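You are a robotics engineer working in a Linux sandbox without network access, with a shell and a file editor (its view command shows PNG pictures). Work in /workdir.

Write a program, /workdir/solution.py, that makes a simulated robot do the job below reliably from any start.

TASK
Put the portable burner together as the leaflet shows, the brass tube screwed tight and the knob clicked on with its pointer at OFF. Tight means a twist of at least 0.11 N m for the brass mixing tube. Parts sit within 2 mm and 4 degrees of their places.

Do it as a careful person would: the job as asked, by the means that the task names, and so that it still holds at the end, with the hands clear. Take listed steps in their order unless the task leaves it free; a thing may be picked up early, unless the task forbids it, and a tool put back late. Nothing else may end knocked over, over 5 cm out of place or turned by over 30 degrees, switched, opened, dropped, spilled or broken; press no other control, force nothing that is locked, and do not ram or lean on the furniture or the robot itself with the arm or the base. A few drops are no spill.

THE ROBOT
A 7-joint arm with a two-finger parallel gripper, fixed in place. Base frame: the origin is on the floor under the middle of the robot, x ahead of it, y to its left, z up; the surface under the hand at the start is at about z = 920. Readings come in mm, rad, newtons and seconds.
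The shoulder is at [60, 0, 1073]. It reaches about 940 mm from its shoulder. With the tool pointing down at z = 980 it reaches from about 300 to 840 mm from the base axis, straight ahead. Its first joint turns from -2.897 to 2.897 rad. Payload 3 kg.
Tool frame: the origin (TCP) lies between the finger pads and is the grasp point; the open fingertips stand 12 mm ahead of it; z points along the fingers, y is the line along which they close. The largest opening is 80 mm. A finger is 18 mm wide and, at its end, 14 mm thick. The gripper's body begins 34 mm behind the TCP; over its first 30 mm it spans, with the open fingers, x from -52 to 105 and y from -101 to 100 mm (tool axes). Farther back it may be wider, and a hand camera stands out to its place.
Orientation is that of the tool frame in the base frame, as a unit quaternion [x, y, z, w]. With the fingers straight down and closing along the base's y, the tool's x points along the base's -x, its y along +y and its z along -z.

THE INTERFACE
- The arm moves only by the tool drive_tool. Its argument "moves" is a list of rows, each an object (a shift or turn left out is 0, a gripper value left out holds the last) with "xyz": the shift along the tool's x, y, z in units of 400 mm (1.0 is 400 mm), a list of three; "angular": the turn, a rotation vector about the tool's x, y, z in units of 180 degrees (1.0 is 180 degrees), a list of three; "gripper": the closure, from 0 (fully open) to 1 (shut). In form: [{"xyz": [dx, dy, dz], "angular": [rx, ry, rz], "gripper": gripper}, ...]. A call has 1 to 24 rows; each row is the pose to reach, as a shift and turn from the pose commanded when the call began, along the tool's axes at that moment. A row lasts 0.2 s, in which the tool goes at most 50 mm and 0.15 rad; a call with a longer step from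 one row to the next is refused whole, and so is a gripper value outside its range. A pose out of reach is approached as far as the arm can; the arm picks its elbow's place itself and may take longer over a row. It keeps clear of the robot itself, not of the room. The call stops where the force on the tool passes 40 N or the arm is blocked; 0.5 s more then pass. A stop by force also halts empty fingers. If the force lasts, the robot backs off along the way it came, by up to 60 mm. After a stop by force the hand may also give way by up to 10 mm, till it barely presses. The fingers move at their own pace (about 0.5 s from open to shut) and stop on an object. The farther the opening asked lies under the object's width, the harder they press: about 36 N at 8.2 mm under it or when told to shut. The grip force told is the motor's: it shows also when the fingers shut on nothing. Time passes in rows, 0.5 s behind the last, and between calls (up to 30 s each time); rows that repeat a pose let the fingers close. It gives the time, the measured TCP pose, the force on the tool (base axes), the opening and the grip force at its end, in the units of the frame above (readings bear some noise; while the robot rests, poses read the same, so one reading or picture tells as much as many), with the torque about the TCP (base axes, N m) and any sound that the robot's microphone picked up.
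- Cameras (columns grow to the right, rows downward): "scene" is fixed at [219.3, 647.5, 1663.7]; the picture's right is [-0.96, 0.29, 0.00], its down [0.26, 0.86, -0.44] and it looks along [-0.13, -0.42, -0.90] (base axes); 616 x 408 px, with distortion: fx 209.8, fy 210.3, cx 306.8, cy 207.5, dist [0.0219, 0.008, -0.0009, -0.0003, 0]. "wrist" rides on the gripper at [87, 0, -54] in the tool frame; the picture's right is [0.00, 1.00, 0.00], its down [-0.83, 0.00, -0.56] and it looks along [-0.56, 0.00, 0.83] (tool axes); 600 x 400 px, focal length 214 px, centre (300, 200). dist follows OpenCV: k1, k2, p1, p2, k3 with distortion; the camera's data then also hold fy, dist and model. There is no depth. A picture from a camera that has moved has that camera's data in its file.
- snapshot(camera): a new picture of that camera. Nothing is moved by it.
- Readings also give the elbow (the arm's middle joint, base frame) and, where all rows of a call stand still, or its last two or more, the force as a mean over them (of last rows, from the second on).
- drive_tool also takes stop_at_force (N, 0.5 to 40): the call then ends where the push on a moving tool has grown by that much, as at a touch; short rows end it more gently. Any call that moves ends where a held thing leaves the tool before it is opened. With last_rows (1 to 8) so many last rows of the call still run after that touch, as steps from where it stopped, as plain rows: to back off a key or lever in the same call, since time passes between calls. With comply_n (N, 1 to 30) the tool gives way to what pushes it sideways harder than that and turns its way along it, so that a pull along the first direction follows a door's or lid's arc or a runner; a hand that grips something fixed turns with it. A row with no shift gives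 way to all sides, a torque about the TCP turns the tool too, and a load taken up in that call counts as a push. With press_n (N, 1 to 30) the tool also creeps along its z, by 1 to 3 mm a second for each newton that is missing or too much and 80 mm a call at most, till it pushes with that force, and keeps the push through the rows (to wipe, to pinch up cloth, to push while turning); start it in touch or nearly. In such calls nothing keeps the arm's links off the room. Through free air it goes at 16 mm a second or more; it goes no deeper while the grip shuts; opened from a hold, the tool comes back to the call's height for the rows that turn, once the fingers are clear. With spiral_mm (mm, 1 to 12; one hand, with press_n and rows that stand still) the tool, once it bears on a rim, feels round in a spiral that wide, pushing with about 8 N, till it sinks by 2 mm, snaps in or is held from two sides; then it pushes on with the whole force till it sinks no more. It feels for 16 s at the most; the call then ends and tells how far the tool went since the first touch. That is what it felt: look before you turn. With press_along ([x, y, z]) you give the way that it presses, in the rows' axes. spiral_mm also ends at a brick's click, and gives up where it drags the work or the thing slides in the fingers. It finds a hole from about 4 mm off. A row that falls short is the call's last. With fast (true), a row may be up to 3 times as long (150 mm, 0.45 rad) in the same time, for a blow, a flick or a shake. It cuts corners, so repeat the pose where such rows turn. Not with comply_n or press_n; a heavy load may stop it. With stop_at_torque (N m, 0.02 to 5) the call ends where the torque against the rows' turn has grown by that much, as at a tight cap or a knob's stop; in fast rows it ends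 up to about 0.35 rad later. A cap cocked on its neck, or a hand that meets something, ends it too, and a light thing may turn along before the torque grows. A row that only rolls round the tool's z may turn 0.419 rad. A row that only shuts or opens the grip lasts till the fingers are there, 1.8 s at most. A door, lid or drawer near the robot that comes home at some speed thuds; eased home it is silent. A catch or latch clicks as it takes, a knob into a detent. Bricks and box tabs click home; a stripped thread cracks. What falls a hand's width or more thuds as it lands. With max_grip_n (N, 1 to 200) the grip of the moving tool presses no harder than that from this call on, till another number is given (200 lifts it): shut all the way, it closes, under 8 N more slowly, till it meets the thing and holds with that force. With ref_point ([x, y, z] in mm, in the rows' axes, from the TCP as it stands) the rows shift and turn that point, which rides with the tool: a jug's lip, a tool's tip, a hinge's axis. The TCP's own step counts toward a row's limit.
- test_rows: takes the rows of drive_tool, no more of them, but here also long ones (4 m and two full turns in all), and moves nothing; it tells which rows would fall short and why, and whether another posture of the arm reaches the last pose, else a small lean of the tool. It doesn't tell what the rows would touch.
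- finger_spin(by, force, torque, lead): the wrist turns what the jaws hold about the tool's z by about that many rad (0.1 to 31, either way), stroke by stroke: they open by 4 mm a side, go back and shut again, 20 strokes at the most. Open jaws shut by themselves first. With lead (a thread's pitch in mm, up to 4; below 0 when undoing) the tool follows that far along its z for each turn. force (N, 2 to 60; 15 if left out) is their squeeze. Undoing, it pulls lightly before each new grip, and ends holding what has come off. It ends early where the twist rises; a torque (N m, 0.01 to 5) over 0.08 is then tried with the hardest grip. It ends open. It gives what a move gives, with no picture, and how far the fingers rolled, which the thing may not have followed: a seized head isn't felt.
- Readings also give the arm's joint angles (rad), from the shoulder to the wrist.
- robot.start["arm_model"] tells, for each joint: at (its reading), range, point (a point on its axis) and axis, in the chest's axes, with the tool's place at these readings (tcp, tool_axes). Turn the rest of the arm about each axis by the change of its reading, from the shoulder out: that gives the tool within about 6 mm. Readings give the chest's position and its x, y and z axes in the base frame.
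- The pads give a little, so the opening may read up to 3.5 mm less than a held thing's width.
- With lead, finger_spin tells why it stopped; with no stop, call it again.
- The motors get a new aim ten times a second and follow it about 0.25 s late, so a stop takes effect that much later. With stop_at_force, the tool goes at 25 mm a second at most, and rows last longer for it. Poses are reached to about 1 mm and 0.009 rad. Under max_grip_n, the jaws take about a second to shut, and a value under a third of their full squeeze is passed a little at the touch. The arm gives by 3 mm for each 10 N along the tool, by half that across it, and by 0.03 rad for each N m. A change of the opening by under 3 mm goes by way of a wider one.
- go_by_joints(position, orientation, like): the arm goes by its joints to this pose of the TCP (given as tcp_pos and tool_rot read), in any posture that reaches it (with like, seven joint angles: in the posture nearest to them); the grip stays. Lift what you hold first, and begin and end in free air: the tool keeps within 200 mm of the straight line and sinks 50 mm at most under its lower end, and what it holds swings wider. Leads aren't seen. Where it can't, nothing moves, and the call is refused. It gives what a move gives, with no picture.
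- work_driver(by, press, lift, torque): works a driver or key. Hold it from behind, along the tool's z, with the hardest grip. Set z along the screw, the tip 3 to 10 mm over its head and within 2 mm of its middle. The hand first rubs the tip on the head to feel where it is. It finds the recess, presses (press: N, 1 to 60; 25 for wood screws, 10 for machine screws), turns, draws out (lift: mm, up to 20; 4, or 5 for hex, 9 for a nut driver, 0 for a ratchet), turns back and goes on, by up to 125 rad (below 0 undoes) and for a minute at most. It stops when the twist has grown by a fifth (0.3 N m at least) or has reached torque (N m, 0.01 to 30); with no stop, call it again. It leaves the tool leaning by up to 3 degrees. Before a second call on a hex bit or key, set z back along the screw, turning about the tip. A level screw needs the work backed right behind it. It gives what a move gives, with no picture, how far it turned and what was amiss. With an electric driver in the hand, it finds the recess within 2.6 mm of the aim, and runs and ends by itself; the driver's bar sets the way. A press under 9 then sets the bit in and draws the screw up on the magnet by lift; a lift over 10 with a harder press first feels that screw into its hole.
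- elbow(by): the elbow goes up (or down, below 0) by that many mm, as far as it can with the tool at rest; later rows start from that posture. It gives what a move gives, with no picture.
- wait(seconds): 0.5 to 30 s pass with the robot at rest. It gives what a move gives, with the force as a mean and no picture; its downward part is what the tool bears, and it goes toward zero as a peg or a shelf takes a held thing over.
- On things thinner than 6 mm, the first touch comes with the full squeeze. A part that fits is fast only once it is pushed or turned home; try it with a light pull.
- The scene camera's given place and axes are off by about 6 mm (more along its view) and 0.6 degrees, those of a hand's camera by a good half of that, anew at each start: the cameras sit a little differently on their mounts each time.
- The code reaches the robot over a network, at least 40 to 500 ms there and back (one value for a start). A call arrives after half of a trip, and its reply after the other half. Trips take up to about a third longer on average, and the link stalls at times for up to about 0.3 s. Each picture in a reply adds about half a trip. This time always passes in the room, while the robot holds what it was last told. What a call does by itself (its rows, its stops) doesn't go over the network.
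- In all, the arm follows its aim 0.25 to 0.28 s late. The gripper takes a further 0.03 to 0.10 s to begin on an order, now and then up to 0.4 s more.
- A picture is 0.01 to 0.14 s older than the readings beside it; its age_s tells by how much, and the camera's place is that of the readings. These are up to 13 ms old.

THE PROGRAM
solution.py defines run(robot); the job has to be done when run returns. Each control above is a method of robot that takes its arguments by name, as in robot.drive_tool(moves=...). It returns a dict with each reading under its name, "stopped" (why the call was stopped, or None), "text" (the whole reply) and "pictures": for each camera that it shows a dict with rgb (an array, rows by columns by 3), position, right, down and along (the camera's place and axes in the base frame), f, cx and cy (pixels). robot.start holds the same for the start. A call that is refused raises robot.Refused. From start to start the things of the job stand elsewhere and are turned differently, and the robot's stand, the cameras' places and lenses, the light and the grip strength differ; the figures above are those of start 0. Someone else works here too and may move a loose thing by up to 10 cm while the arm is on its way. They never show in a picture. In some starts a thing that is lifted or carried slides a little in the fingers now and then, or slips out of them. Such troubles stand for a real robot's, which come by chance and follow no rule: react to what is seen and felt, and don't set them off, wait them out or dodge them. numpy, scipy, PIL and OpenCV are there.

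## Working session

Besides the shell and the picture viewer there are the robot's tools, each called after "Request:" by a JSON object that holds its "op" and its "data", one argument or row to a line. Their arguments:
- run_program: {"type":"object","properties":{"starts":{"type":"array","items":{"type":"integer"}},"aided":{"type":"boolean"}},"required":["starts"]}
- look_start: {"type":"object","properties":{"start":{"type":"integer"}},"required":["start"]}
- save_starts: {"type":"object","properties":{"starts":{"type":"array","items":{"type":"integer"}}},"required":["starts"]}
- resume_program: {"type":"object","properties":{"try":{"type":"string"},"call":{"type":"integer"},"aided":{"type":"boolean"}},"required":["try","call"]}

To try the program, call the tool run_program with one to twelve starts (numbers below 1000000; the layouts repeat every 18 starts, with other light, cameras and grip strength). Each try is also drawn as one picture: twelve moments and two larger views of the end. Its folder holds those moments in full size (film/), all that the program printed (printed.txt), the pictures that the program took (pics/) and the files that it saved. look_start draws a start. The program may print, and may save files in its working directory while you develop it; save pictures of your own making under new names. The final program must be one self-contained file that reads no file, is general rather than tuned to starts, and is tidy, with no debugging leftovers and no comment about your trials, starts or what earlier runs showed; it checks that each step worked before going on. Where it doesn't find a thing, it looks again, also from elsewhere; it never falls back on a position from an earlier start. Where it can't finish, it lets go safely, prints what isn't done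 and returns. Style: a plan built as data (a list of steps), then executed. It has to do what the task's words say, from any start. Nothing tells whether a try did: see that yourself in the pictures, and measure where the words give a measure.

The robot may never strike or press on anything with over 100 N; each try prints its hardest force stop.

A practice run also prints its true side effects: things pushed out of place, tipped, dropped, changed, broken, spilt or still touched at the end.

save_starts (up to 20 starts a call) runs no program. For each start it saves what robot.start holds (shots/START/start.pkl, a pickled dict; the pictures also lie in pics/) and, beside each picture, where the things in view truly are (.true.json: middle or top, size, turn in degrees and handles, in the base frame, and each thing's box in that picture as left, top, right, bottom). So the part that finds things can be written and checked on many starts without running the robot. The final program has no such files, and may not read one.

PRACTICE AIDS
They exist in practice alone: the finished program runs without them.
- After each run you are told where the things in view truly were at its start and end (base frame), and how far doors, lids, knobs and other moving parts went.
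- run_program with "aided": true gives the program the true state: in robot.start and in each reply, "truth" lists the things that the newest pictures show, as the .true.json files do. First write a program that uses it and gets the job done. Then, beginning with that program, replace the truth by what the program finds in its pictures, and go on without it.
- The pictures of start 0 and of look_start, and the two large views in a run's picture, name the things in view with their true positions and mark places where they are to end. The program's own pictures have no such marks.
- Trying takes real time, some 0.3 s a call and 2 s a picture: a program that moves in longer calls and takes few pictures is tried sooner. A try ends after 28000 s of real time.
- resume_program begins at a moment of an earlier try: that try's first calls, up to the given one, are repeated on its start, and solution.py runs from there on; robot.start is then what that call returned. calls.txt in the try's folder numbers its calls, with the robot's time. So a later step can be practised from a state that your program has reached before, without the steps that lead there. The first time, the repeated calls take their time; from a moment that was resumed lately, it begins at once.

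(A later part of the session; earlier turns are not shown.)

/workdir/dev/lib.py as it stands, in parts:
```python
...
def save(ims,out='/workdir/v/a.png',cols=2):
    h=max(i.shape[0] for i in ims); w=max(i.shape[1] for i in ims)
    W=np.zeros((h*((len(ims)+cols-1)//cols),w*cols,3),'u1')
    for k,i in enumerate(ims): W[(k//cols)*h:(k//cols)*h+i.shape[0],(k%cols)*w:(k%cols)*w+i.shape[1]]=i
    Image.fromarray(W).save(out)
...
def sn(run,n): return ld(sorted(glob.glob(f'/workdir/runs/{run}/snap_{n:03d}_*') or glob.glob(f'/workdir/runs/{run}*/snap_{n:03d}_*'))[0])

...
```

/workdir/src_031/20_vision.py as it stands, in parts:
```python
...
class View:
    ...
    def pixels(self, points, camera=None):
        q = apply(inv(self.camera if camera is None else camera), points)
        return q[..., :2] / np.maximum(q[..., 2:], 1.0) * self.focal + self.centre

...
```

Request:
{"op": "run_program", "data": {
  "starts": [0,3,4,6,7,21,50,51,59,62,63,64],
  "aided": true
}}

```text
start 0: the program ran to its end; ended at 583 s after 251 calls; force stops 0; side effects: none; picture: runs/033_start0/film.png
truly, at the start (base frame, mm): portable burner case middle [542.0, -50.0, 957.0], turned -83.0 degrees; drip ring middle [543.0, 207.0, 928.0], turned -84.0 degrees; large burner crown middle [496.0, 376.0, 932.0], turned 84.0 degrees; cap ring middle [495.0, 557.0, 927.0], turned 71.0 degrees; small burner crown middle [437.0, -436.0, 934.0], turned 0.0 degrees; small burner cap middle [457.0, -278.0, 927.0], turned -173.0 degrees; wok support finger middle [641.0, -287.0, 974.0], turned 91.0 degrees; wok support finger middle [695.0, -286.0, 974.0], turned 91.0 degrees; wok support finger middle [643.0, -398.0, 974.0], turned -89.0 degrees; wok support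 finger middle [697.0, -397.0, 974.0], turned -89.0 degrees; brass mixing tube middle [566.0, -389.0, 934.0], turned -72.0 degrees; gas knob middle [505.0, -366.0, 931.0], turned -157.0 degrees; finger rest middle [669.0, -342.0, 932.0], turned -89.0 degrees
truly, at the end (base frame, mm): portable burner case middle [541.0, -49.0, 957.0], turned -83.0 degrees; drip ring middle [559.0, -46.0, 986.0], turned -118.0 degrees; large burner crown middle [560.0, -47.0, 994.0], turned 40.0 degrees; cap ring middle [561.0, -47.0, 1007.0], turned 10.0 degrees; small burner crown middle [559.0, -46.0, 1012.0], turned 105.0 degrees; small burner cap middle [560.0, -47.0, 1028.0], turned -178.0 degrees; wok support finger middle [511.0, -108.0, 1020.0], turned -128.0 degrees; wok support finger middle [498.0, 3.0, 1020.0], turned 142.0 degrees; wok support finger middle [623.0, -96.0, 1020.0], turned -38.0 degrees; wok support finger middle [609.0, 16.0, 1020.0], turned 52.0 degrees; gas knob middle [443.0, -60.0, 991.0], turned -83.0 degrees; finger rest middle [669.0, -342.0, 932.0], turned -89.0 degrees; portable burner leaflet middle [914.0, -226.0, 1053.0], turned -104.0 degrees
The burner is put together.

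start 3: the program ran to its end; ended at 531 s after 263 calls; force stops 0; side effects: none; picture: runs/033_start3/film.png
truly, at the start (base frame, mm): portable burner case middle [410.0, 350.0, 957.0], turned -49.0 degrees; drip ring middle [213.0, 479.0, 928.0], turned 51.0 degrees; large burner crown middle [72.0, 569.0, 932.0], turned -38.0 degrees; cap ring middle [2.0, 699.0, 927.0], turned 157.0 degrees; small burner crown middle [633.0, 164.0, 934.0], turned -116.0 degrees; small burner cap middle [458.0, 147.0, 927.0], turned 19.0 degrees; wok support finger middle [671.0, 301.0, 974.0], turned 123.0 degrees; wok support finger middle [716.0, 330.0, 974.0], turned 123.0 degrees; wok support finger middle [731.0, 208.0, 974.0], turned -57.0 degrees; wok support finger middle [777.0, 237.0, 974.0], turned -57.0 degrees; brass mixing tube middle [554.0, 153.0, 934.0], turned -2.0 degrees; gas knob middle [734.0, 93.0, 931.0], turned -79.0 degrees
truly, at the end (base frame, mm): portable burner case middle [408.0, 350.0, 957.0], turned -49.0 degrees; drip ring middle [423.0, 362.0, 986.0], turned 42.0 degrees; large burner crown middle [423.0, 362.0, 994.0], turned -83.0 degrees; cap ring middle [423.0, 362.0, 1007.0], turned 108.0 degrees; small burner crown middle [423.0, 362.0, 1012.0], turned -81.0 degrees; small burner cap middle [422.0, 363.0, 1028.0], turned 9.0 degrees; wok support finger middle [502.0, 357.0, 1020.0], turned -4.0 degrees; wok support finger middle [344.0, 368.0, 1020.0], turned 176.0 degrees; wok support finger middle [417.0, 283.0, 1020.0], turned -94.0 degrees; wok support finger middle [429.0, 441.0, 1020.0], turned 86.0 degrees; gas knob middle [334.0, 285.0, 991.0], turned -50.0 degrees; finger rest middle [724.0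, 269.0, 932.0], turned -57.0 degrees
Trying again: it is not where it was.
The burner is put together.

start 4: the program ran to its end; ended at 912 s after 380 calls; force stops 0; side effects: none; picture: runs/033_start4/film.png
truly, at the start (base frame, mm): portable burner case middle [446.0, 456.0, 957.0], turned -45.0 degrees; drip ring middle [295.0, 617.0, 928.0], turned -38.0 degrees; large burner crown middle [110.0, 667.0, 932.0], turned -37.0 degrees; cap ring middle [91.0, 833.0, 927.0], turned -143.0 degrees; small burner crown middle [650.0, 512.0, 934.0], turned -151.0 degrees; small burner cap middle [739.0, 149.0, 927.0], turned -156.0 degrees; wok support finger middle [623.0, 349.0, 974.0], turned 116.0 degrees; wok support finger middle [672.0, 373.0, 974.0], turned 116.0 degrees; wok support finger middle [673.0, 249.0, 974.0], turned -64.0 degrees; wok support finger middle [721.0, 273.0, 974.0], turned -64.0 degrees; brass mixing tube middle [524.0, 249.0, 934.0], turned -156.0 degrees; gas knob middle [676.0, 118.0, 931.0], turned 138.0 degrees; finger rest middle [672.0, 311.0, 932.0], turned -64.0 degrees
truly, at the end (base frame, mm): portable burner case middle [445.0, 455.0, 957.0], turned -45.0 degrees; drip ring middle [458.0, 468.0, 986.0], turned -47.0 degrees; large burner crown middle [459.0, 469.0, 994.0], turned -76.0 degrees; cap ring middle [458.0, 469.0, 1007.0], turned 152.0 degrees; small burner crown middle [459.0, 469.0, 1012.0], turned 81.0 degrees; small burner cap middle [460.0, 469.0, 1028.0], turned -34.0 degrees; wok support finger middle [539.0, 468.0, 1020.0], turned 0.0 degrees; wok support finger middle [459.0, 548.0, 1020.0], turned 90.0 degrees; wok support finger middle [379.0, 469.0, 1020.0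], turned 180.0 degrees; wok support finger middle [459.0, 389.0, 1020.0], turned -90.0 degrees; gas knob middle [375.0, 385.0, 991.0], turned -46.0 degrees; finger rest middle [672.0, 311.0, 932.0], turned -64.0 degrees
Trying again: stopped in row 1: the held thing left the tool.
Trying again: it doesn't go into its place.
Trying again: the fingers didn't close on it.
Trying again: a part doesn't sit right.
The burner is put together.

start 6: the program ran to its end; ended at 255 s after 81 calls; force stops 0; side effects: none; picture: runs/033_start6/film.png
truly, at the start (base frame, mm): portable burner case middle [581.0, 44.0, 957.0], turned -92.0 degrees; drip ring middle [508.0, 276.0, 928.0], turned -87.0 degrees; large burner crown middle [544.0, 438.0, 932.0], turned 150.0 degrees; cap ring middle [565.0, 653.0, 927.0], turned -104.0 degrees; small burner crown middle [558.0, -363.0, 934.0], turned -11.0 degrees; small burner cap middle [763.0, -261.0, 927.0], turned 153.0 degrees; wok support finger middle [611.0, -156.0, 974.0], turned 88.0 degrees; wok support finger middle [665.0, -159.0, 974.0], turned 88.0 degrees; wok support finger middle [606.0, -267.0, 974.0], turned -92.0 degrees; wok support finger middle [660.0, -270.0, 974.0], turned -92.0 degrees; brass mixing tube middle [458.0, -122.0, 934.0], turned 131.0 degrees; gas knob middle [529.0, -261.0, 931.0], turned -24.0 degrees
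truly, at the end (base frame, mm): portable burner case middle [581.0, 44.0, 957.0], turned -92.0 degrees; drip ring middle [508.0, 276.0, 928.0], turned -87.0 degrees; large burner crown middle [544.0, 438.0, 932.0], turned 150.0 degrees; cap ring middle [565.0, 653.0, 927.0], turned -104.0 degrees; small burner crown middle [558.0, -363.0, 934.0], turned -11.0 degrees; small burner cap middle [763.0, -261.0, 927.0], turned 153.0 degrees; wok support finger middle [611.0, -156.0, 974.0], turned 88.0 degrees; wok support finger middle [665.0, -159.0, 974.0], turned 88.0 degrees; wok support finger middle [606.0, -267.0, 974.0], turned -92.0 degrees; wok support finger middle [660.0, -270.0, 974.0], turned -92.0 degrees; brass mixing tube middle [394.0, -45.0, 931.0], turned 43.0 degrees; gas knob middle [529.0, -261.0, 931.0], turned -24.0 degrees; middle pan support middle [853.0, 645.0, 951.0], turned -90.0 degrees; left pan support middle [883.0, 350.0, 951.0], turned -90.0 degrees
Trying again: stopped in row 1: the held thing left the tool.
Stopped: the brass mixing tube is not to be seen. Not fitted: brass mixing tube, drip ring, large burner crown, cap ring, small burner crown, small burner cap, wok support finger, wok support finger, wok support finger, wok support finger, gas knob.

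start 7: the program ran to its end; ended at 565 s after 255 calls; force stops 0; side effects: none; picture: runs/033_start7/film.png
truly, at the start (base frame, mm): portable burner case middle [520.0, -3.0, 957.0], turned -88.0 degrees; drip ring middle [457.0, 234.0, 928.0], turned -14.0 degrees; large burner crown middle [400.0, 410.0, 932.0], turned -12.0 degrees; cap ring middle [478.0, 558.0, 927.0], turned -150.0 degrees; small burner crown middle [698.0, -82.0, 934.0], turned 155.0 degrees; small burner cap middle [704.0, -297.0, 927.0], turned -62.0 degrees; wok support finger middle [517.0, -203.0, 974.0], turned 102.0 degrees; wok support finger middle [570.0, -192.0, 974.0], turned 102.0 degrees; wok support finger middle [541.0, -312.0, 974.0], turned -78.0 degrees; wok support finger middle [593.0, -300.0, 974.0], turned -78.0 degrees; brass mixing tube middle [461.0, -187.0, 934.0], turned -100.0 degrees; gas knob middle [448.0, -277.0, 931.0], turned 123.0 degrees; finger rest middle [555.0, -252.0, 932.0], turned -78.0 degrees
truly, at the end (base frame, mm): portable burner case middle [519.0, -3.0, 957.0], turned -88.0 degrees; drip ring middle [539.0, -2.0, 986.0], turned -59.0 degrees; large burner crown middle [539.0, -2.0, 994.0], turned -55.0 degrees; cap ring middle [539.0, -2.0, 1007.0], turned 160.0 degrees; small burner crown middle [538.0, -3.0, 1012.0], turned -180.0 degrees; small burner cap middle [537.0, -3.0, 1028.0], turned 4.0 degrees; wok support finger middle [593.0, 56.0, 1020.0], turned 47.0 degrees; wok support finger middle [596.0, -56.0, 1020.0], turned -43.0 degrees; wok support finger middle [480.0, 53.0, 1020.0], turned 137.0 degrees; wok support finger middle [483.0, -60.0, 1020.0], turned -133.0 degrees; gas knob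 middle [420.0, -6.0, 991.0], turned -88.0 degrees; finger rest middle [555.0, -252.0, 932.0], turned -78.0 degrees; portable burner leaflet middle [854.0, -201.0, 1053.0], turned -89.0 degrees
Trying again: it is not where it was.
The burner is put together.

start 21: the program ran to its end; ended at 520 s after 257 calls; force stops 0; side effects: none; picture: runs/033_start21/film.png
truly, at the start (base frame, mm): portable burner case middle [410.0, 350.0, 957.0], turned -49.0 degrees; drip ring middle [214.0, 479.0, 928.0], turned 51.0 degrees; large burner crown middle [72.0, 569.0, 932.0], turned -38.0 degrees; cap ring middle [2.0, 699.0, 927.0], turned 157.0 degrees; small burner crown middle [633.0, 164.0, 934.0], turned -116.0 degrees; small burner cap middle [458.0, 147.0, 927.0], turned 19.0 degrees; wok support finger middle [671.0, 300.0, 974.0], turned 123.0 degrees; wok support finger middle [716.0, 330.0, 974.0], turned 123.0 degrees; wok support finger middle [731.0, 207.0, 974.0], turned -57.0 degrees; wok support finger middle [777.0, 237.0, 974.0], turned -57.0 degrees; brass mixing tube middle [554.0, 152.0, 934.0], turned -2.0 degrees; gas knob middle [734.0, 93.0, 931.0], turned -79.0 degrees
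truly, at the end (base frame, mm): portable burner case middle [409.0, 350.0, 957.0], turned -49.0 degrees; drip ring middle [424.0, 362.0, 986.0], turned 42.0 degrees; large burner crown middle [424.0, 362.0, 994.0], turned -83.0 degrees; cap ring middle [424.0, 363.0, 1007.0], turned 106.0 degrees; small burner crown middle [423.0, 362.0, 1012.0], turned -85.0 degrees; small burner cap middle [423.0, 361.0, 1028.0], turned -25.0 degrees; wok support finger middle [503.0, 356.0, 1020.0], turned -4.0 degrees; wok support finger middle [345.0, 367.0, 1020.0], turned 176.0 degrees; wok support finger middle [418.0, 283.0, 1020.0], turned -94.0 degrees; wok support finger middle [429.0, 442.0, 1020.0], turned 86.0 degrees; gas knob middle [335.0, 285.0, 991.0], turned -49.0 degrees; finger rest middle [724.0, 269.0, 932.0], turned -57.0 degrees
The burner is put together.

start 50: the program ran to its end; ended at 461 s after 180 calls; force stops 0; side effects: none; picture: runs/033_start50/film.png
truly, at the start (base frame, mm): portable burner case middle [451.0, 0.0, 957.0], turned -90.0 degrees; drip ring middle [365.0, 244.0, 928.0], turned -9.0 degrees; large burner crown middle [386.0, 429.0, 932.0], turned -105.0 degrees; cap ring middle [432.0, 593.0, 927.0], turned 5.0 degrees; small burner crown middle [337.0, -256.0, 934.0], turned 168.0 degrees; small burner cap middle [442.0, -173.0, 927.0], turned 110.0 degrees; wok support finger middle [538.0, -244.0, 974.0], turned 116.0 degrees; wok support finger middle [586.0, -220.0, 974.0], turned 116.0 degrees; wok support finger middle [587.0, -343.0, 974.0], turned -64.0 degrees; wok support finger middle [636.0, -319.0, 974.0], turned -64.0 degrees; brass mixing tube middle [366.0, -162.0, 934.0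], turned -13.0 degrees; gas knob middle [407.0, -330.0, 931.0], turned -84.0 degrees; left pan support middle [783.0, 300.0, 951.0], turned -90.0 degrees
truly, at the end (base frame, mm): portable burner case middle [451.0, 0.0, 957.0], turned -90.0 degrees; drip ring middle [471.0, -1.0, 986.0], turned -71.0 degrees; large burner crown middle [471.0, 0.0, 994.0], turned -139.0 degrees; cap ring middle [470.0, 0.0, 1007.0], turned -50.0 degrees; small burner crown middle [470.0, -1.0, 1012.0], turned -147.0 degrees; small burner cap middle [495.0, -194.0, 927.0], turned 19.0 degrees; wok support finger middle [538.0, -244.0, 974.0], turned 116.0 degrees; wok support finger middle [586.0, -220.0, 974.0], turned 116.0 degrees; wok support finger middle [587.0, -343.0, 974.0], turned -64.0 degrees; wok support finger middle [636.0, -319.0, 974.0], turned -64.0 degrees; gas knob middle [407.0, -330.0, 931.0], turned -84.0 degrees; finger rest middle [587.0, -282.0, 932.0], turned -64.0 degrees; portable burner leaflet middle [844.0, -217.0, 1053.0], turned -81.0 degrees
Trying again: stopped in row 1: the held thing left the tool.
Trying again: stopped in row 6: the held thing left the tool.
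Trying again: stopped in row 5: the held thing left the tool.
Trying again: there is no room for the hand.
Trying again: there is no room for the hand.
Trying again: there is no room for the hand.
Trying again: there is no room for the hand.
Trying again: there is no room for the hand.
Trying again: there is no room for the hand.
Trying again: there is no room for the hand.
Stopped: too many attempts have failed. Not fitted: small burner cap, wok support finger, wok support finger, wok support finger, wok support finger, gas knob.

start 51: the program ran to its end; ended at 503 s after 255 calls; force stops 0; side effects: none; picture: runs/033_start51/film.png
truly, at the start (base frame, mm): portable burner case middle [400.0, 411.0, 957.0], turned -47.0 degrees; drip ring middle [209.0, 551.0, 928.0], turned -53.0 degrees; large burner crown middle [99.0, 660.0, 932.0], turned -48.0 degrees; cap ring middle [9.0, 772.0, 927.0], turned -94.0 degrees; small burner crown middle [717.0, 470.0, 934.0], turned -23.0 degrees; small burner cap middle [536.0, 267.0, 927.0], turned -58.0 degrees; wok support finger middle [618.0, 289.0, 974.0], turned 143.0 degrees; wok support finger middle [650.0, 332.0, 974.0], turned 143.0 degrees; wok support finger middle [707.0, 223.0, 974.0], turned -37.0 degrees; wok support finger middle [740.0, 266.0, 974.0], turned -37.0 degrees; brass mixing tube middle [452.0, 243.0, 934.0], turned -43.0 degrees; gas knob middle [613.0, 200.0, 931.0], turned 42.0 degrees; finger rest middle [679.0, 278.0, 932.0], turned -37.0 degrees
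truly, at the end (base frame, mm): portable burner case middle [400.0, 411.0, 957.0], turned -47.0 degrees; drip ring middle [414.0, 423.0, 986.0], turned -63.0 degrees; large burner crown middle [414.0, 424.0, 994.0], turned -83.0 degrees; cap ring middle [413.0, 424.0, 1007.0], turned -139.0 degrees; small burner crown middle [414.0, 423.0, 1012.0], turned 27.0 degrees; small burner cap middle [415.0, 423.0, 1028.0], turned -128.0 degrees; wok support finger middle [411.0, 344.0, 1020.0], turned -92.0 degrees; wok support finger middle [334.0, 426.0, 1020.0], turned 178.0 degrees; wok support finger middle [493.0, 420.0, 1020.0], turned -2.0 degrees; wok support finger middle [417.0, 503.0, 1020.0], turned 88.0 degrees; gas knob middle [327.0, 343.0, 991.0], turned -48.0 degrees; finger rest middle [678.0, 277.0, 932.0], turned -37.0 degrees
The burner is put together.

start 59: the program ran to its end; ended at 338 s after 131 calls; force stops 0; side effects: none; picture: runs/033_start59/film.png
truly, at the start (base frame, mm): portable burner case middle [601.0, 0.0, 957.0], turned -90.0 degrees; drip ring middle [547.0, 225.0, 928.0], turned -98.0 degrees; large burner crown middle [559.0, 399.0, 932.0], turned -76.0 degrees; cap ring middle [619.0, 545.0, 927.0], turned 145.0 degrees; small burner crown middle [610.0, -344.0, 934.0], turned -76.0 degrees; small burner cap middle [595.0, -208.0, 927.0], turned -105.0 degrees; wok support finger middle [732.0, -211.0, 974.0], turned 83.0 degrees; wok support finger middle [786.0, -217.0, 974.0], turned 83.0 degrees; wok support finger middle [719.0, -321.0, 974.0], turned -97.0 degrees; wok support finger middle [773.0, -327.0, 974.0], turned -97.0 degrees; brass mixing tube middle [483.0, -180.0, 934.0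], turned -135.0 degrees; gas knob middle [662.0, -281.0, 931.0], turned 3.0 degrees
truly, at the end (base frame, mm): portable burner case middle [600.0, 0.0, 957.0], turned -90.0 degrees; drip ring middle [619.0, 0.0, 986.0], turned -108.0 degrees; large burner crown middle [619.0, 0.0, 994.0], turned -112.0 degrees; cap ring middle [620.0, 0.0, 1007.0], turned 95.0 degrees; small burner crown middle [630.0, -389.0, 937.0], turned -156.0 degrees; small burner cap middle [595.0, -208.0, 927.0], turned -105.0 degrees; wok support finger middle [732.0, -211.0, 974.0], turned 83.0 degrees; wok support finger middle [786.0, -217.0, 974.0], turned 83.0 degrees; wok support finger middle [719.0, -321.0, 974.0], turned -97.0 degrees; wok support finger middle [773.0, -327.0, 974.0], turned -97.0 degrees; brass mixing tube middle [619.0, 0.0, 996.0], turned -131.0 degrees; gas knob middle [662.0, -281.0, 931.0], turned 3.0 degrees; finger rest middle [752.0, -269.0, 932.0], turned -97.0 degrees; portable burner leaflet middle [974.0, -179.0, 1053.0], turned -102.0 degrees
Trying again: stopped in row 1: the held thing left the tool.
Trying again: there is no free way.
Trying again: there is no free way.
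Trying again: there is no free way.
Trying again: there is no free way.
Trying again: there is no free way.
Trying again: there is no free way.
Trying again: there is no free way.
Stopped: too many attempts have failed. Not fitted: small burner crown, small burner cap, wok support finger, wok support finger, wok support finger, wok support finger, gas knob.

start 62: the program ran to its end; ended at 599 s after 296 calls; force stops 0; side effects: none; picture: runs/033_start62/film.png
truly, at the start (base frame, mm): portable burner case middle [574.0, 56.0, 957.0], turned -94.0 degrees; drip ring middle [495.0, 278.0, 928.0], turned -90.0 degrees; large burner crown middle [551.0, 438.0, 932.0], turned 10.0 degrees; cap ring middle [465.0, 570.0, 927.0], turned 92.0 degrees; small burner crown middle [692.0, -121.0, 934.0], turned 99.0 degrees; small burner cap middle [472.0, -338.0, 927.0], turned 88.0 degrees; wok support finger middle [575.0, -169.0, 974.0], turned 92.0 degrees; wok support finger middle [629.0, -167.0, 974.0], turned 92.0 degrees; wok support finger middle [579.0, -280.0, 974.0], turned -88.0 degrees; wok support finger middle [633.0, -278.0, 974.0], turned -88.0 degrees; brass mixing tube middle [514.0, -168.0, 934.0], turned -115.0 degrees; gas knob middle [425.0, -242.0, 931.0], turned -79.0 degrees
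truly, at the end (base frame, mm): portable burner case middle [574.0, 56.0, 957.0], turned -94.0 degrees; drip ring middle [593.0, 55.0, 986.0], turned -112.0 degrees; large burner crown middle [594.0, 55.0, 994.0], turned -24.0 degrees; cap ring middle [594.0, 54.0, 1007.0], turned 41.0 degrees; small burner crown middle [593.0, 55.0, 1012.0], turned 164.0 degrees; small burner cap middle [593.0, 55.0, 1028.0], turned -121.0 degrees; wok support finger middle [653.0, 108.0, 1020.0], turned 41.0 degrees; wok support finger middle [646.0, -5.0, 1020.0], turned -49.0 degrees; wok support finger middle [540.0, 115.0, 1020.0], turned 131.0 degrees; wok support finger middle [534.0, 3.0, 1020.0], turned -139.0 degrees; gas knob middle [475.0, 63.0, 991.0], turned -93.0 degrees; finger rest middle [604.0, -224.0, 932.0], turned -88.0 degrees; portable burner leaflet middle [905.0, -147.0, 1053.0], turned -99.0 degrees
Trying again: it is not where it was.
The burner is put together.

start 63: the program ran to its end; ended at 599 s after 276 calls; force stops 0; side effects: none; picture: runs/033_start63/film.png
truly, at the start (base frame, mm): portable burner case middle [585.0, 1.0, 957.0], turned -93.0 degrees; drip ring middle [536.0, 263.0, 928.0], turned -87.0 degrees; large burner crown middle [564.0, 418.0, 932.0], turned -98.0 degrees; cap ring middle [528.0, 623.0, 927.0], turned -16.0 degrees; small burner crown middle [480.0, -230.0, 934.0], turned 70.0 degrees; small burner cap middle [768.0, -288.0, 927.0], turned -9.0 degrees; wok support finger middle [653.0, -200.0, 974.0], turned 90.0 degrees; wok support finger middle [707.0, -200.0, 974.0], turned 90.0 degrees; wok support finger middle [653.0, -311.0, 974.0], turned -90.0 degrees; wok support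 finger middle [707.0, -311.0, 974.0], turned -90.0 degrees; brass mixing tube middle [530.0, -177.0, 934.0], turned 157.0 degrees; gas knob middle [597.0, -243.0, 931.0], turned -69.0 degrees
truly, at the end (base frame, mm): portable burner case middle [584.0, 1.0, 957.0], turned -93.0 degrees; drip ring middle [604.0, -1.0, 986.0], turned -107.0 degrees; large burner crown middle [604.0, 1.0, 994.0], turned -138.0 degrees; cap ring middle [603.0, 0.0, 1007.0], turned -70.0 degrees; small burner crown middle [603.0, -1.0, 1012.0], turned 86.0 degrees; small burner cap middle [604.0, -1.0, 1028.0], turned 53.0 degrees; wok support finger middle [662.0, 53.0, 1020.0], turned 42.0 degrees; wok support finger middle [656.0, -60.0, 1020.0], turned -48.0 degrees; wok support finger middle [550.0, 59.0, 1020.0], turned 132.0 degrees; wok support finger middle [544.0, -54.0, 1020.0], turned -138.0 degrees; gas knob middle [486.0, 6.0, 991.0], turned -93.0 degrees; finger rest middle [680.0, -255.0, 932.0], turned -90.0 degrees; portable burner leaflet middle [930.0, -214.0, 1053.0], turned -88.0 degrees
The burner is put together.

start 64: the program ran to its end; ended at 523 s after 243 calls; force stops 0; side effects: none; picture: runs/033_start64/film.png
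truly, at the start (base frame, mm): portable burner case middle [436.0, 386.0, 957.0], turned -45.0 degrees; drip ring middle [199.0, 468.0, 928.0], turned -46.0 degrees; large burner crown middle [100.0, 627.0, 932.0], turned 157.0 degrees; cap ring middle [-8.0, 748.0, 927.0], turned 44.0 degrees; small burner crown middle [562.0, 86.0, 934.0], turned 90.0 degrees; small burner cap middle [688.0, 60.0, 927.0], turned 122.0 degrees; wok support finger middle [630.0, 302.0, 974.0], turned 106.0 degrees; wok support finger middle [682.0, 317.0, 974.0], turned 106.0 degrees; wok support finger middle [661.0, 195.0, 974.0], turned -74.0 degrees; wok support finger middle [713.0, 210.0, 974.0], turned -74.0 degrees; brass mixing tube middle [574.0, 172.0, 934.0], turned 26.0 degrees; gas knob middle [619.0, 48.0, 931.0], turned 134.0 degrees; finger rest middle [671.0, 256.0, 932.0], turned -74.0 degrees
truly, at the end (base frame, mm): portable burner case middle [435.0, 386.0, 957.0], turned -45.0 degrees; drip ring middle [449.0, 399.0, 986.0], turned -61.0 degrees; large burner crown middle [448.0, 399.0, 994.0], turned 116.0 degrees; cap ring middle [449.0, 399.0, 1007.0], turned 0.0 degrees; small burner crown middle [449.0, 399.0, 1012.0], turned 166.0 degrees; small burner cap middle [449.0, 398.0, 1028.0], turned -128.0 degrees; wok support finger middle [529.0, 400.0, 1020.0], turned 0.0 degrees; wok support finger middle [449.0, 479.0, 1020.0], turned 90.0 degrees; wok support finger middle [369.0, 399.0, 1020.0], turned -180.0 degrees; wok support finger middle [449.0, 320.0, 1020.0], turned -90.0 degrees; gas knob middle [366.0, 316.0, 991.0], turned -45.0 degrees; finger rest middle [671.0, 256.0, 932.0], turned -74.0 degrees; portable burner leaflet middle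 [771.0, 467.0, 1053.0], turned -47.0 degrees
The burner is put together.
```

```bash
cd /workdir; sed -n '/=====/,$p' runs/033_start6/log.txt | cut -c1-200 | head -120
```

```text
===== brass mixing tube
 16   59.7 drive_ travel<approach n17  p=[ 458.9 -123.2 1113.3] F=[-0.3 -0.1 -0.3] gap=37.6 q3=-0.4 
 17 look approach<pick_up
    judge case [600.4  44. ] moved 0.6 share 0.79/179 TRUE-me [-0.4 -0.7  0. ] yaw 1 tilt 0
    judge finger rest [ 635.9 -212.4] moved 0.7 share 0.77/416 TRUE-me [-0.9 -0.6  0. ] yaw 0 tilt 0
    judge brass mixing tube [ 458.7 -121.5] moved 0.6 share 0.64/55 TRUE-me [-0.7 -0.5  0. ] yaw -137 tilt 0
    judge gas knob [ 529.2 -260.4] moved 0.6 share 1.00/76 TRUE-me [-0.2 -0.6  0. ] yaw 0 tilt 0
    grasp cost 23.2 lean 10 wrist 60 width 21.4  cpu 23
 18   62.9 drive_ pick_up<fit_part n7  p=[ 454.8 -122.7  984.7] F=[-0.1  0.4 -0.7] gap=37.6 q3=-0.5 
 19 look pick_up<fit_part
    judge brass mixing tube [ 459.3 -121.1] moved 1.3 share 0.81/81 TRUE-me [-1.3 -0.9  0. ] yaw -137 tilt 0
 20   65.7 drive_ pick_up<fit_part n5  p=[ 457.6 -123.   965.4] F=[ 0.3 -1.4  0.4] gap=37.6 q3=-0.5 
 21   68.0 drive_ pick_up<fit_part n7 {'stop_at_force': 6} p=[ 457.6 -122.9  944.7] F=[-0.1  0.4 -0.6] gap=37.6 q3=-0.5 
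 22   69.4 drive_ open_to<pick_up n1  p=[ 457.7 -123.   944.8] F=[-0.1 -0.2  0.5] gap=21.7 q3=-0.5 
 23   71.7 drive_ draw_up<pick_up n6 {'stop_at_force': 12} p=[ 456.5 -121.6  964.7] F=[-0.3  0.6 -0.9] gap=21.7 q3=-0.5 
 24   73.9 drive_ travel<bring_over n5  p=[ 456.8 -121.4 1040.6] F=[0.3 0.3 0.1] gap=0.0 q3=-0.4 
 25   75.2 drive_ travel<bring_over n9  p=[ 456.9 -121.2 1040.3] F=[-0.7 -0.1 -0.2] gap=0.0 q3=-0.4 stopped in row 1: the held thing left the tool; the commanded pose is now the measured one
SETBACK ('stopped in row 1: the held thing left the tool',)
===== brass mixing tube
 26   78.8 drive_ travel<look_at n11  p=[ 458.4  -48.5 1151. ] F=[0.6 0.8 0.2] gap=0.0 q3=-0.1 
 27 look look_at<find
    MOVED brass mixing tube [458.0, -122.0, 934.0] -> [394.0, -45.0, 931.0] yaw 131.0 43.0 tilt 90
    search brass mixing tube False
 28   83.8 drive_ travel<look_at n12  p=[ 459.5  -50.1 1149.2] F=[-0.2  0.7  0.5] gap=0.0 q3=-0.2 
 29 look look_at<find
    search brass mixing tube False
 30   90.7 drive_ travel<look_at n20  p=[ 459.6  -49.6 1149.6] F=[-0.3 -0.5 -0.1] gap=0.0 q3=0.1 
 31 look look_at<find
    search brass mixing tube False
    FALLEN brass mixing tube False tilts 1  cpu 31
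    FALLEN brass mixing tube False tilts 16  cpu 49
 32  119.0 drive_ travel<look_at n13  p=[ 541.4   44.9 1149. ] F=[ 0.3  0.2 -0.4] gap=0.0 q3=0.1 
 33 look look_at<find
    search brass mixing tube False
 34  123.1 drive_ travel<look_at n8  p=[ 487.5 -151.3 1151.6] F=[-0.5  0.2 -0.5] gap=0.0 q3=-0.1 
 35 look look_at<find
    search brass mixing tube False
 36  126.7 drive_ travel<look_at n6  p=[ 483.8 -271.6 1147.4] F=[ 0.6 -0.7  0.3] gap=0.0 q3=-0.2 
 37 look look_at<find
    search brass mixing tube False
 38  130.9 drive_ travel<look_at n9  p=[ 706.1 -184.4 1150. ] F=[0.3 0.2 0.6] gap=0.0 q3=-0.1 
 39 look look_at<find
    search brass mixing tube False
 40  135.1 drive_ travel<look_at n8  p=[ 717.5   24.2 1151. ] F=[ 0.3 -0.4  0.6] gap=0.0 q3=0.0 
 41 look look_at<find
    search brass mixing tube False
 42  139.5 drive_ travel<look_at n10  p=[ 541.   246.1 1147.3] F=[-0.1  1.1 -0.4] gap=0.0 q3=0.2 
 43 look look_at<find
    search brass mixing tube False
 44  143.7 drive_ travel<look_at n9  p=[ 551.   466.  1151.5] F=[-0.4  0.5 -0.2] gap=0.0 q3=0.4 
 45 look look_at<find
    search brass mixing tube False
 46  146.7 drive_ travel<look_at n3  p=[ 540.1  487.  1149.7] F=[-0.1  0.   0.5] gap=0.0 q3=0.4 
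 47 look look_at<find
    search brass mixing tube False
 48  152.2 drive_ travel<look_at n14  p=[ 540.5   45.1 1149.8] F=[ 0.5 -0.1 -0.1] gap=0.0 q3=0.0 
 49 look look_at<find
    search brass mixing tube False
 50  156.6 drive_ travel<look_at n8  p=[ 491.3 -153.1 1149.5] F=[-0.4 -0.2 -0.4] gap=0.0 q3=-0.2 
 51 look look_at<find
    search brass mixing tube False
 52  160.5 drive_ travel<look_at n6  p=[ 483.6 -272.2 1149. ] F=[-0.2 -0.3  0.1] gap=0.0 q3=-0.3 
 53 look look_at<find
    search brass mixing tube False
 54  165.1 drive_ travel<look_at n9  p=[ 704.4 -184.3 1150.9] F=[-0.3  0.1 -0.4] gap=0.0 q3=-0.2 
 55 look look_at<find
    search brass mixing tube False
 56  169.3 drive_ travel<look_at n8  p=[ 719.5   23.8 1148.9] F=[-0.8 -0.4 -1. ] gap=0.0 q3=-0.0 
 57 look look_at<find
    search brass mixing tube False
 58  174.0 drive_ travel<look_at n10  p=[ 541.2  248.1 1150.6] F=[-0.3 -0.3  0.3] gap=0.0 q3=0.2 
 59 look look_at<find
    search brass mixing tube False
 60  178.4 drive_ travel<look_at n9  p=[ 552.8  466.  1152.2] F=[ 0.  -0.7 -0.1] gap=0.0 q3=0.4 
 61 look look_at<find
    search brass mixing tube False
 62  181.8 drive_ travel<look_at n3  p=[ 540.5  487.7 1151. ] F=[ 0.3 -0.3  0. ] gap=0.0 q3=0.4 
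 63 look look_at<find
    search brass mixing tube False
 64  189.6 drive_ travel<look_at n24  p=[ 539.7   45.2 1148.4] F=[ 0.  -0.7  0. ] gap=0.0 q3=0.0 
 65  191.0 drive_ travel<look_at n2  p=[ 540.3   46.3 1149.7] F=[-0.9  1.3  0. ] gap=0.0 q3=0.0 
 66 look look_at<find
    search brass mixing tube False
 67  195.5 drive_ travel<look_at n8  p=[ 490.5 -151.9 1149.1] F=[ 0.  -0.7 -0.4] gap=0.0 q3=-0.2 
 68 look look_at<find
    search brass mixing tube False
 69  199.9 drive_ travel<look_at n7  p=[ 483.4 -313.  1150.6] F=[-0.3 -0.6 -1.1] gap=0.0 q3=-0.3 
 70 look look_at<find
    search brass mixing tube False
 71  205.0 drive_ travel<look_at n10  p=[ 704.4 -181.9 1148.5] F=[-0.1  0.7  0.7] gap=0.0 q3=-0.2 
 72 look look_at<find
    search brass mixing tube False
 73  209.6 drive_ travel<look_at n8  p=[ 720.7   20.7 1148.9] F=[-0.2 -0.4  1. ] gap=0.0 q3=-0.0 
 74 look look_at<find
    search brass mixing tube False
 75  214.6 drive_ travel<look_at n10  p=[ 537.6  247.1 1152. ] F=[ 0.  -0.7 -0.2] gap=0.0 q3=0.2 
 76 look look_at<find
    search brass mixing tube False
 77  219.2 drive_ travel<look_at n9  p=[ 553.2  467.1 1150.5] F=[0.1 0.3 0. ] gap=0.0 q3=0.3 
 78 look look_at<find
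    search brass mixing tube False
 79  222.8 drive_ travel<look_at n3  p=[ 539.3  487.  1149. ] F=[ 1.1 -0.3  0.8] gap=0.0 q3=0.3 
 80 look look_at<find
    search brass mixing tube False
    FALLEN brass mixing tube False tilts 1  cpu 79
    FALLEN brass mixing tube False tilts 1  cpu 83
    FALLEN brass mixing tube False tilts 1  cpu 87
    FALLEN brass mixing tube False tilts 1  cpu 92
    gain brass mixing tube 7 of 7 (0.82) at [ 907.8   88.1 1128.8] tilt 92
    gain brass mixing tube 7 of 7 (1.00) at [ 918.1   62.5 1127.6] tilt 90
    FALLEN brass mixing tube False tilts 1  cpu 96
    FALLEN brass mixing tube False tilts 1  cpu 101
    FALLEN brass mixing tube False tilts 1  cpu 105
    gain brass mixing tube 6 of 6 (0.75) at [715.6 705.5 990. ] tilt 92
    gain brass mixing tube 1 of 1 (1.00) at [666.8 860.7 978.1] tilt 1
    gain brass mixing tube 1 of 1 (1.00) at [662.6 840.3 978.1] tilt 0
    FALLEN brass mixing tube False tilts 1  cpu 109
    FALLEN brass mixing tube False tilts 16  cpu 135
    FALLEN brass mixing tube False tilts 16  cpu 156
    FALLEN brass mixing tube False tilts 16  cpu 176
```

```bash
cd /workdir; n=$(grep -n "SETBACK" runs/033_start59/log.txt | head -1 | cut -d: -f1); sed -n "$((n-14)),$((n+50))p" runs/033_start59/log.txt | cut -c1-220; cat dev/lib.py
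```

```text
    judge small burner crown [ 609.6 -344.4] moved 0.9 share 0.84/58 TRUE-me [0.4 0.4 0. ] yaw 14 tilt 0
    judge gas knob [ 662.2 -280.8] moved 0.6 share 1.00/74 TRUE-me [-0.2 -0.2  0. ] yaw -1 tilt 0
    judge small burner cap [ 594.4 -208.3] moved 0.2 share 0.83/70 TRUE-me [0.6 0.3 0. ] yaw -15 tilt 0
    grasp cost 8.0 lean 0 wrist 42 width 33.6  cpu 33
109  268.5 drive_ pick_up<fit_part n6  p=[ 609.1 -344.7  994.1] F=[-0.6 -0.7  0. ] gap=48.3 q3=-0.2 
110 look pick_up<fit_part
    judge small burner crown [ 610.  -343.7] moved 1.4 share 0.85/84 TRUE-me [ 0.  -0.3  0. ] yaw 14 tilt 0
111  270.4 drive_ pick_up<fit_part n5  p=[ 610.5 -341.9  969.4] F=[-0.1  0.9 -0.8] gap=48.3 q3=-0.2 
112  272.5 drive_ pick_up<fit_part n7 {'stop_at_force': 6} p=[ 610.7 -342.6  950.2] F=[-0.8  0.   0.2] gap=48.3 q3=-0.2 
113  273.6 drive_ settle<pick_up n2  p=[ 610.  -343.3  950.4] F=[0.  0.8 0.3] gap=48.3 q3=-0.2 
114  274.6 drive_ open_to<pick_up n1  p=[ 609.7 -343.4  950.2] F=[-0.2 -0.3 -0.6] gap=33.8 q3=-0.2 
115  276.5 drive_ draw_up<pick_up n6 {'stop_at_force': 12} p=[ 608.8 -342.7  970.8] F=[ 0.2 -0.1 -1.8] gap=33.8 q3=-0.2 
116  278.7 drive_ travel<bring_over n6  p=[ 609.2 -343.  1064.8] F=[ 0.2 -0.2  0.6] gap=0.1 q3=-0.2 
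117  279.5 drive_ travel<bring_over n12  p=[ 609.2 -343.  1064.4] F=[0.3 0.1 0.7] gap=0.1 q3=-0.2 stopped in row 1: the held thing left the tool; the commanded pose is now the measured one
SETBACK ('stopped in row 1: the held thing left the tool',)
===== small burner crown
118  282.1 drive_ travel<look_at n8  p=[ 582.5 -276.1 1150.8] F=[ 0.2  0.3 -1. ] gap=0.1 q3=-0.2 
119 look look_at<find
    MOVED small burner crown [610.0, -344.0, 934.0] -> [630.0, -389.0, 937.0] yaw -76.0 -156.0 tilt 90
    search small burner crown True [ 630.1 -391.7] TRUE-me [-0.1  2.7  0. ] yaw -166 tilt 90
120  285.1 drive_ travel<look_at n7  p=[ 616.6 -353.7 1041.5] F=[-0.2 -0.2 -1. ] gap=0.1 q3=-0.3 
121  286.6 drive_ travel<look_at n4  p=[ 617.5 -353.8 1010.4] F=[-0.7  0.3  0. ] gap=0.1 q3=-0.3 
122 look look_at<confirm
123  288.6 drive_ travel<look_at n4  p=[ 616.2 -354.  1038.2] F=[1.1 0.3 0.3] gap=0.1 q3=-0.3 
124  291.7 drive_ travel<look_at n12  p=[ 617.1 -352.8 1039.4] F=[-0.3 -0.6  0.4] gap=0.1 q3=-0.1 
125  293.2 drive_ travel<look_at n4  p=[ 619.4 -353.7 1009.2] F=[ 0.6  1.1 -0.1] gap=0.1 q3=-0.1 
126 look look_at<confirm
127  295.3 drive_ travel<look_at n4  p=[ 618.6 -353.2 1039.3] F=[ 1.3  1.2 -0.2] gap=0.1 q3=-0.1 
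128  299.9 drive_ travel<look_at n20  p=[ 617.9 -353.8 1040.3] F=[ 0.8 -0.2  0.2] gap=0.1 q3=-0.4 
129  301.4 drive_ travel<look_at n4  p=[ 618.7 -352.8 1009.2] F=[ 0.1  1.2 -1. ] gap=0.1 q3=-0.4 
130 look look_at<confirm
    EXAMINE small burner crown known True mid [ 629.8 -389.7  937. ] axis [ 4.2 -9.1  0. ] yaw -65 [([630.0, -389.0, 937.0], 90, -156.0)]
SETBACK ('there is no free way',)
===== small burner crown
SETBACK ('there is no free way',)
===== small burner crown
SETBACK ('there is no free way',)
===== small burner crown
SETBACK ('there is no free way',)
===== small burner crown
SETBACK ('there is no free way',)
===== small burner crown
SETBACK ('there is no free way',)
===== small burner crown
SETBACK ('there is no free way',)
STUCK ('too many attempts have failed',)
131  338.1 drive_ leave<run n7 {'stop_at_force': 15} p=[ 616.9 -353.7 1150.4] F=[-0.2  0.1  0.5] gap=0.1 q3=-0.4 
import glob,pickle,sys
for f in sorted(glob.glob('/workdir/src/*.py')): exec(compile(open(f).read(),f,'exec'))
from PIL import Image
from scipy.optimize import least_squares
LOG=[]
def trace(*a): LOG.append(a)
np.set_printoptions(suppress=True,linewidth=200,precision=2)
def load(f): return pickle.load(open(f,'rb'))
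def overlay(view,items,scale=4,pad=25,others=(),box=None,gamma=1.3):
    """items: (shape,T)"""
    os_=[]
    for k,(shape,T) in enumerate(items):
        o=Outline(view,shape,T,list(others)+[b for j,b in enumerate(items) if j!=k])
        if len(o.points): o.search(T,2); os_.append((o,view.pixels(apply(T,o.points)),o.misses(T)))
    if box is None:
        if os_:
            P=np.concatenate([p for o,p,m in os_]); box=np.r_[np.maximum(P.min(0)-pad,0),P.max(0)+pad].astype(int)
        else: box=(0,0,600,400)
    im=view.rgb[box[1]:box[3],box[0]:box[2]]; im=(255*(im/255)**(1/gamma)).astype('u1')
    if scale>20: scale=scale/max(im.shape[:2])
    im=cv2.resize(im,None,fx=scale,fy=scale,interpolation=cv2.INTER_CUBIC)
    for o,p,m in os_:
        for q,w,e in zip(p,o.weight,m):
            c=(0,255,0) if w>.15 and abs(e)<.9 else (255,0,0)
            cv2.circle(im,tuple(((q-box[:2]+.5)*scale-.5).round().astype(int).tolist()),1,c,-1)
    return im
def save(ims,out='/workdir/v/a.png',cols=2):
    h=max(i.shape[0] for i in ims); w=max(i.shape[1] for i in ims)
    W=np.zeros((h*((len(ims)+cols-1)//cols),w*cols,3),'u1')
    for k,i in enumerate(ims): W[(k//cols)*h:(k//cols)*h+i.shape[0],(k%cols)*w:(k%cols)*w+i.shape[1]]=i
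    Image.fromarray(W).save(out)
def snaps(run): return {'_'.join(f.split('/')[-1].split('_')[2:])[:-4]:load(f) for f in sorted(glob.glob(f'/workdir/runs/{run}*/snap*.pkl'))}
def dimfit(views,make,d0,T,slack,others=(),mount_slack=np.zeros(6),dslack=1.0,iters=4):
    """fit dims too (dev only). make(d)->shape with the same topology"""
    d=np.array(d0,float); slack=np.r_[slack,mount_slack]; free=slack>0; x=np.zeros(free.sum()); dslack=np.broadcast_to(dslack,len(d))
    def unpack(x):
        full=np.zeros(12); full[free]=x*slack[free]; return T@pose(full[:3],full[3:6]),pose(full[6:9],full[9:])
    for it in range(iters):
        reach=(5,3,2,2,2,2,2)[it]
        body,mount=unpack(x); os_=[]; D=[]
        for v in views:
            old=v.camera; v.camera=old@mount
            o=Outline(v,make(d),body,others); 
            if len(o.points):
                o.search(body,reach)
                # derivative of points wrt dims by nearest edge points
                def pts(dd):
                    P=[]
                    for s in make(dd): P.append(apply(s.at,s.edges(apply(inv(body@s.at),v.eye),2.0)[0]))
                    return np.concatenate(P)
                from scipy.spatial import cKDTree
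                G=[]
                for k in range(len(d)):
                    e=np.eye(len(d))[k]*1e-4; P=pts(d+e); dist,i=cKDTree(P).query(o.points); g=(P[i]-o.points)/1e-4; g[dist>1e-3]=0; G.append(g)
                os_.append(o); D.append(np.array(G))
            v.camera=old
        P0=[o.points.copy() for o in os_]
        def res(y):
            body,mount=unpack(y[:len(x)]); out=[]
            for o,G,P in zip(os_,D,P0):
                o.points=P+np.einsum('k,kij->ij',y[len(x):],G); out.append(o.misses(body,o.view.camera@mount)*np.sqrt(o.weight))
            return np.concatenate(out+[y[:len(x)]*.5,(d+y[len(x):]-d0)/dslack*.5])
        r=least_squares(res,np.r_[x,0*d],loss='cauchy',f_scale=reach/5)
        x=r.x[:len(x)]; d=d+r.x[len(x):]
    body,mount=unpack(x)
    print('dims',d,'pos',body[:3,3],'yaw %.2f tilt %.2f'%(yaw_of(body),tilt_of(body)),'mount',mount[:3,3],turn_of(mount),'med',np.median(abs(r.fun)).round(3),len(r.fun))
    return d,body,mount
def lsn(run): return sorted(glob.glob(f'/workdir/runs/{run}*/snap*.pkl'))
def vw(f):
    d=load(f); return mkview(d) if d['pic']['rgb'].shape[1]==600 else View(d['pic'])
TC1 = flat(457.56, 33.4, 978, -91.63)
def desc(T): return f"{T[:3,3]} yaw={yaw_of(T):.1f} zax={T[:2,2]*57.3}"
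import json,time
def layout(s):
    """merged truth of layout s%18"""
    th=[]
    L=[json.load(open(f'/workdir/shots/{s%18}/pics/000_{c}.true.json'))['things'] for c in ('scene','wrist')]+[load(f)['truth'] for f in glob.glob(f'/workdir/runs/01[34]_start{18+s%18}/snap*')]
    for l in L:
        for t in l:
            if not any(t['name']==u['name'] and np.linalg.norm(np.subtract(t['centre'],u['centre']))<5 for u in th): th.append(t)
    out={}
    for t in th:
        T=flat(*t['centre'][:2],t['foot_top_z'][0],t['yaw']); n=t['name']
        if 'case' in n: T=T@pose((0,19,58))
        if 'wok' in n: T=T@pose((22.3,0,0)); out.setdefault('wok',[]).append(T); continue
        if 'knob' in n: T=T@flat(0,0,0,90)
        out[n]=T
    return out
def survey(s): return {f.split('_')[-1][:-4]:vw(f) for f in sorted(glob.glob(f'/workdir/runs/01[34]_start{s}/snap*'))}
def csurvey(s):
    V=survey(s); C,M=load('/workdir/dev/cal.pkl')[s]
    for v in V.values(): v.camera=v.given@M
    return V,C
NAMES={'brass mixing tube':TUBE,'drip ring':DRIP_RING,'large burner crown':LARGE_CROWN,'cap ring':CAP_RING,'small burner crown':SMALL_CROWN,'small burner cap':SMALL_CAP,'gas knob':KNOB}
def ld(f):
    d=load(f); d['pic']['rgb']=cv2.imdecode(d['pic']['rgb'],1); d['view']=mkview(d) if d['pic']['rgb'].shape[1]==600 else None
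    S=Scene(); arm=type('A',(),{})(); arm.pose=d['view'].tool if d['view'] else None
    for t,(p,on) in zip(S.things,d['things']): t.place=p; t.on=None if on is None else arm if on=='arm' else S.things[on]
    d['scene']=S; d['arm']=arm; return d
def sn(run,n): return ld(sorted(glob.glob(f'/workdir/runs/{run}/snap_{n:03d}_*') or glob.glob(f'/workdir/runs/{run}*/snap_{n:03d}_*'))[0])

def mkview(d):
    off=d.get('off',np.zeros(3)); return View(d['pic'],d['mount'],given_pose(d['pic'])@inv(shifted(CAMERA_ON_TOOL,off*(abs(off)>0.8))),d['gap'])
def true_pose(t):
    T = flat(*t['centre'][:2], t['foot_top_z'][0], t['yaw']); n = t['name']
    if 'case' in n: T = T @ pose((0, 19, 58))
    if 'wok' in n and t['tilt'] < 20: T = T @ pose((22.3, 0, 0))
    if 'knob' in n: T = T @ flat(0, 0, 0, 90)
    return T
def held_of(d): return next((t for t in d['scene'].things if t.on is d['arm']),None)
def truth_of(d,t,T=None):
    c=[u for u in d['truth'] or [] if u['name']==t.kind.name]
    return min(c,key=lambda u:np.linalg.norm((true_pose(u)-(t.pose if T is None else T))[:3,3])) if c else None
```

```bash
cd /workdir; export OMP_NUM_THREADS=1 OPENBLAS_NUM_THREADS=1; cat > dev/t_a.py <<'EOF'
exec(open('/workdir/dev/lib.py').read())
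ims=[sn('033_start6',n)['view'].rgb.astype('u1') for n in (27,29,31,35)]
save(ims)
for n in (27,29,31,33,35,37,49,51,66,68):
    d=sn('033_start6',n); print(n, d['view'].pixels(np.array([394,-45,931.])), d['view'].eye)
EOF
python dev/t_a.py
```

```text
27 [294.41  74.08] [ 375.73  -36.75 1206.57]
29 [348.57 111.27] [ 420.34 -123.53 1205.07]
31 [247.64 117.37] [ 442.14   33.09 1205.07]
33 [211.05 -44.78] [ 457.95   38.5  1204.76]
35 [369.87   3.07] [ 409.37 -121.22 1207.16]
37 [ 486.25 -133.17] [ 414.03 -225.05 1203.18]
49 [424.45   0.73] [ 518.44  -35.38 1205.27]
51 [405.14 148.35] [ 437.63 -216.34 1205.67]
66 [170.58 147.03] [ 505.45  122.48 1205.56]
68 [201.63  23.81] [ 491.15  -67.66 1204.48]
```

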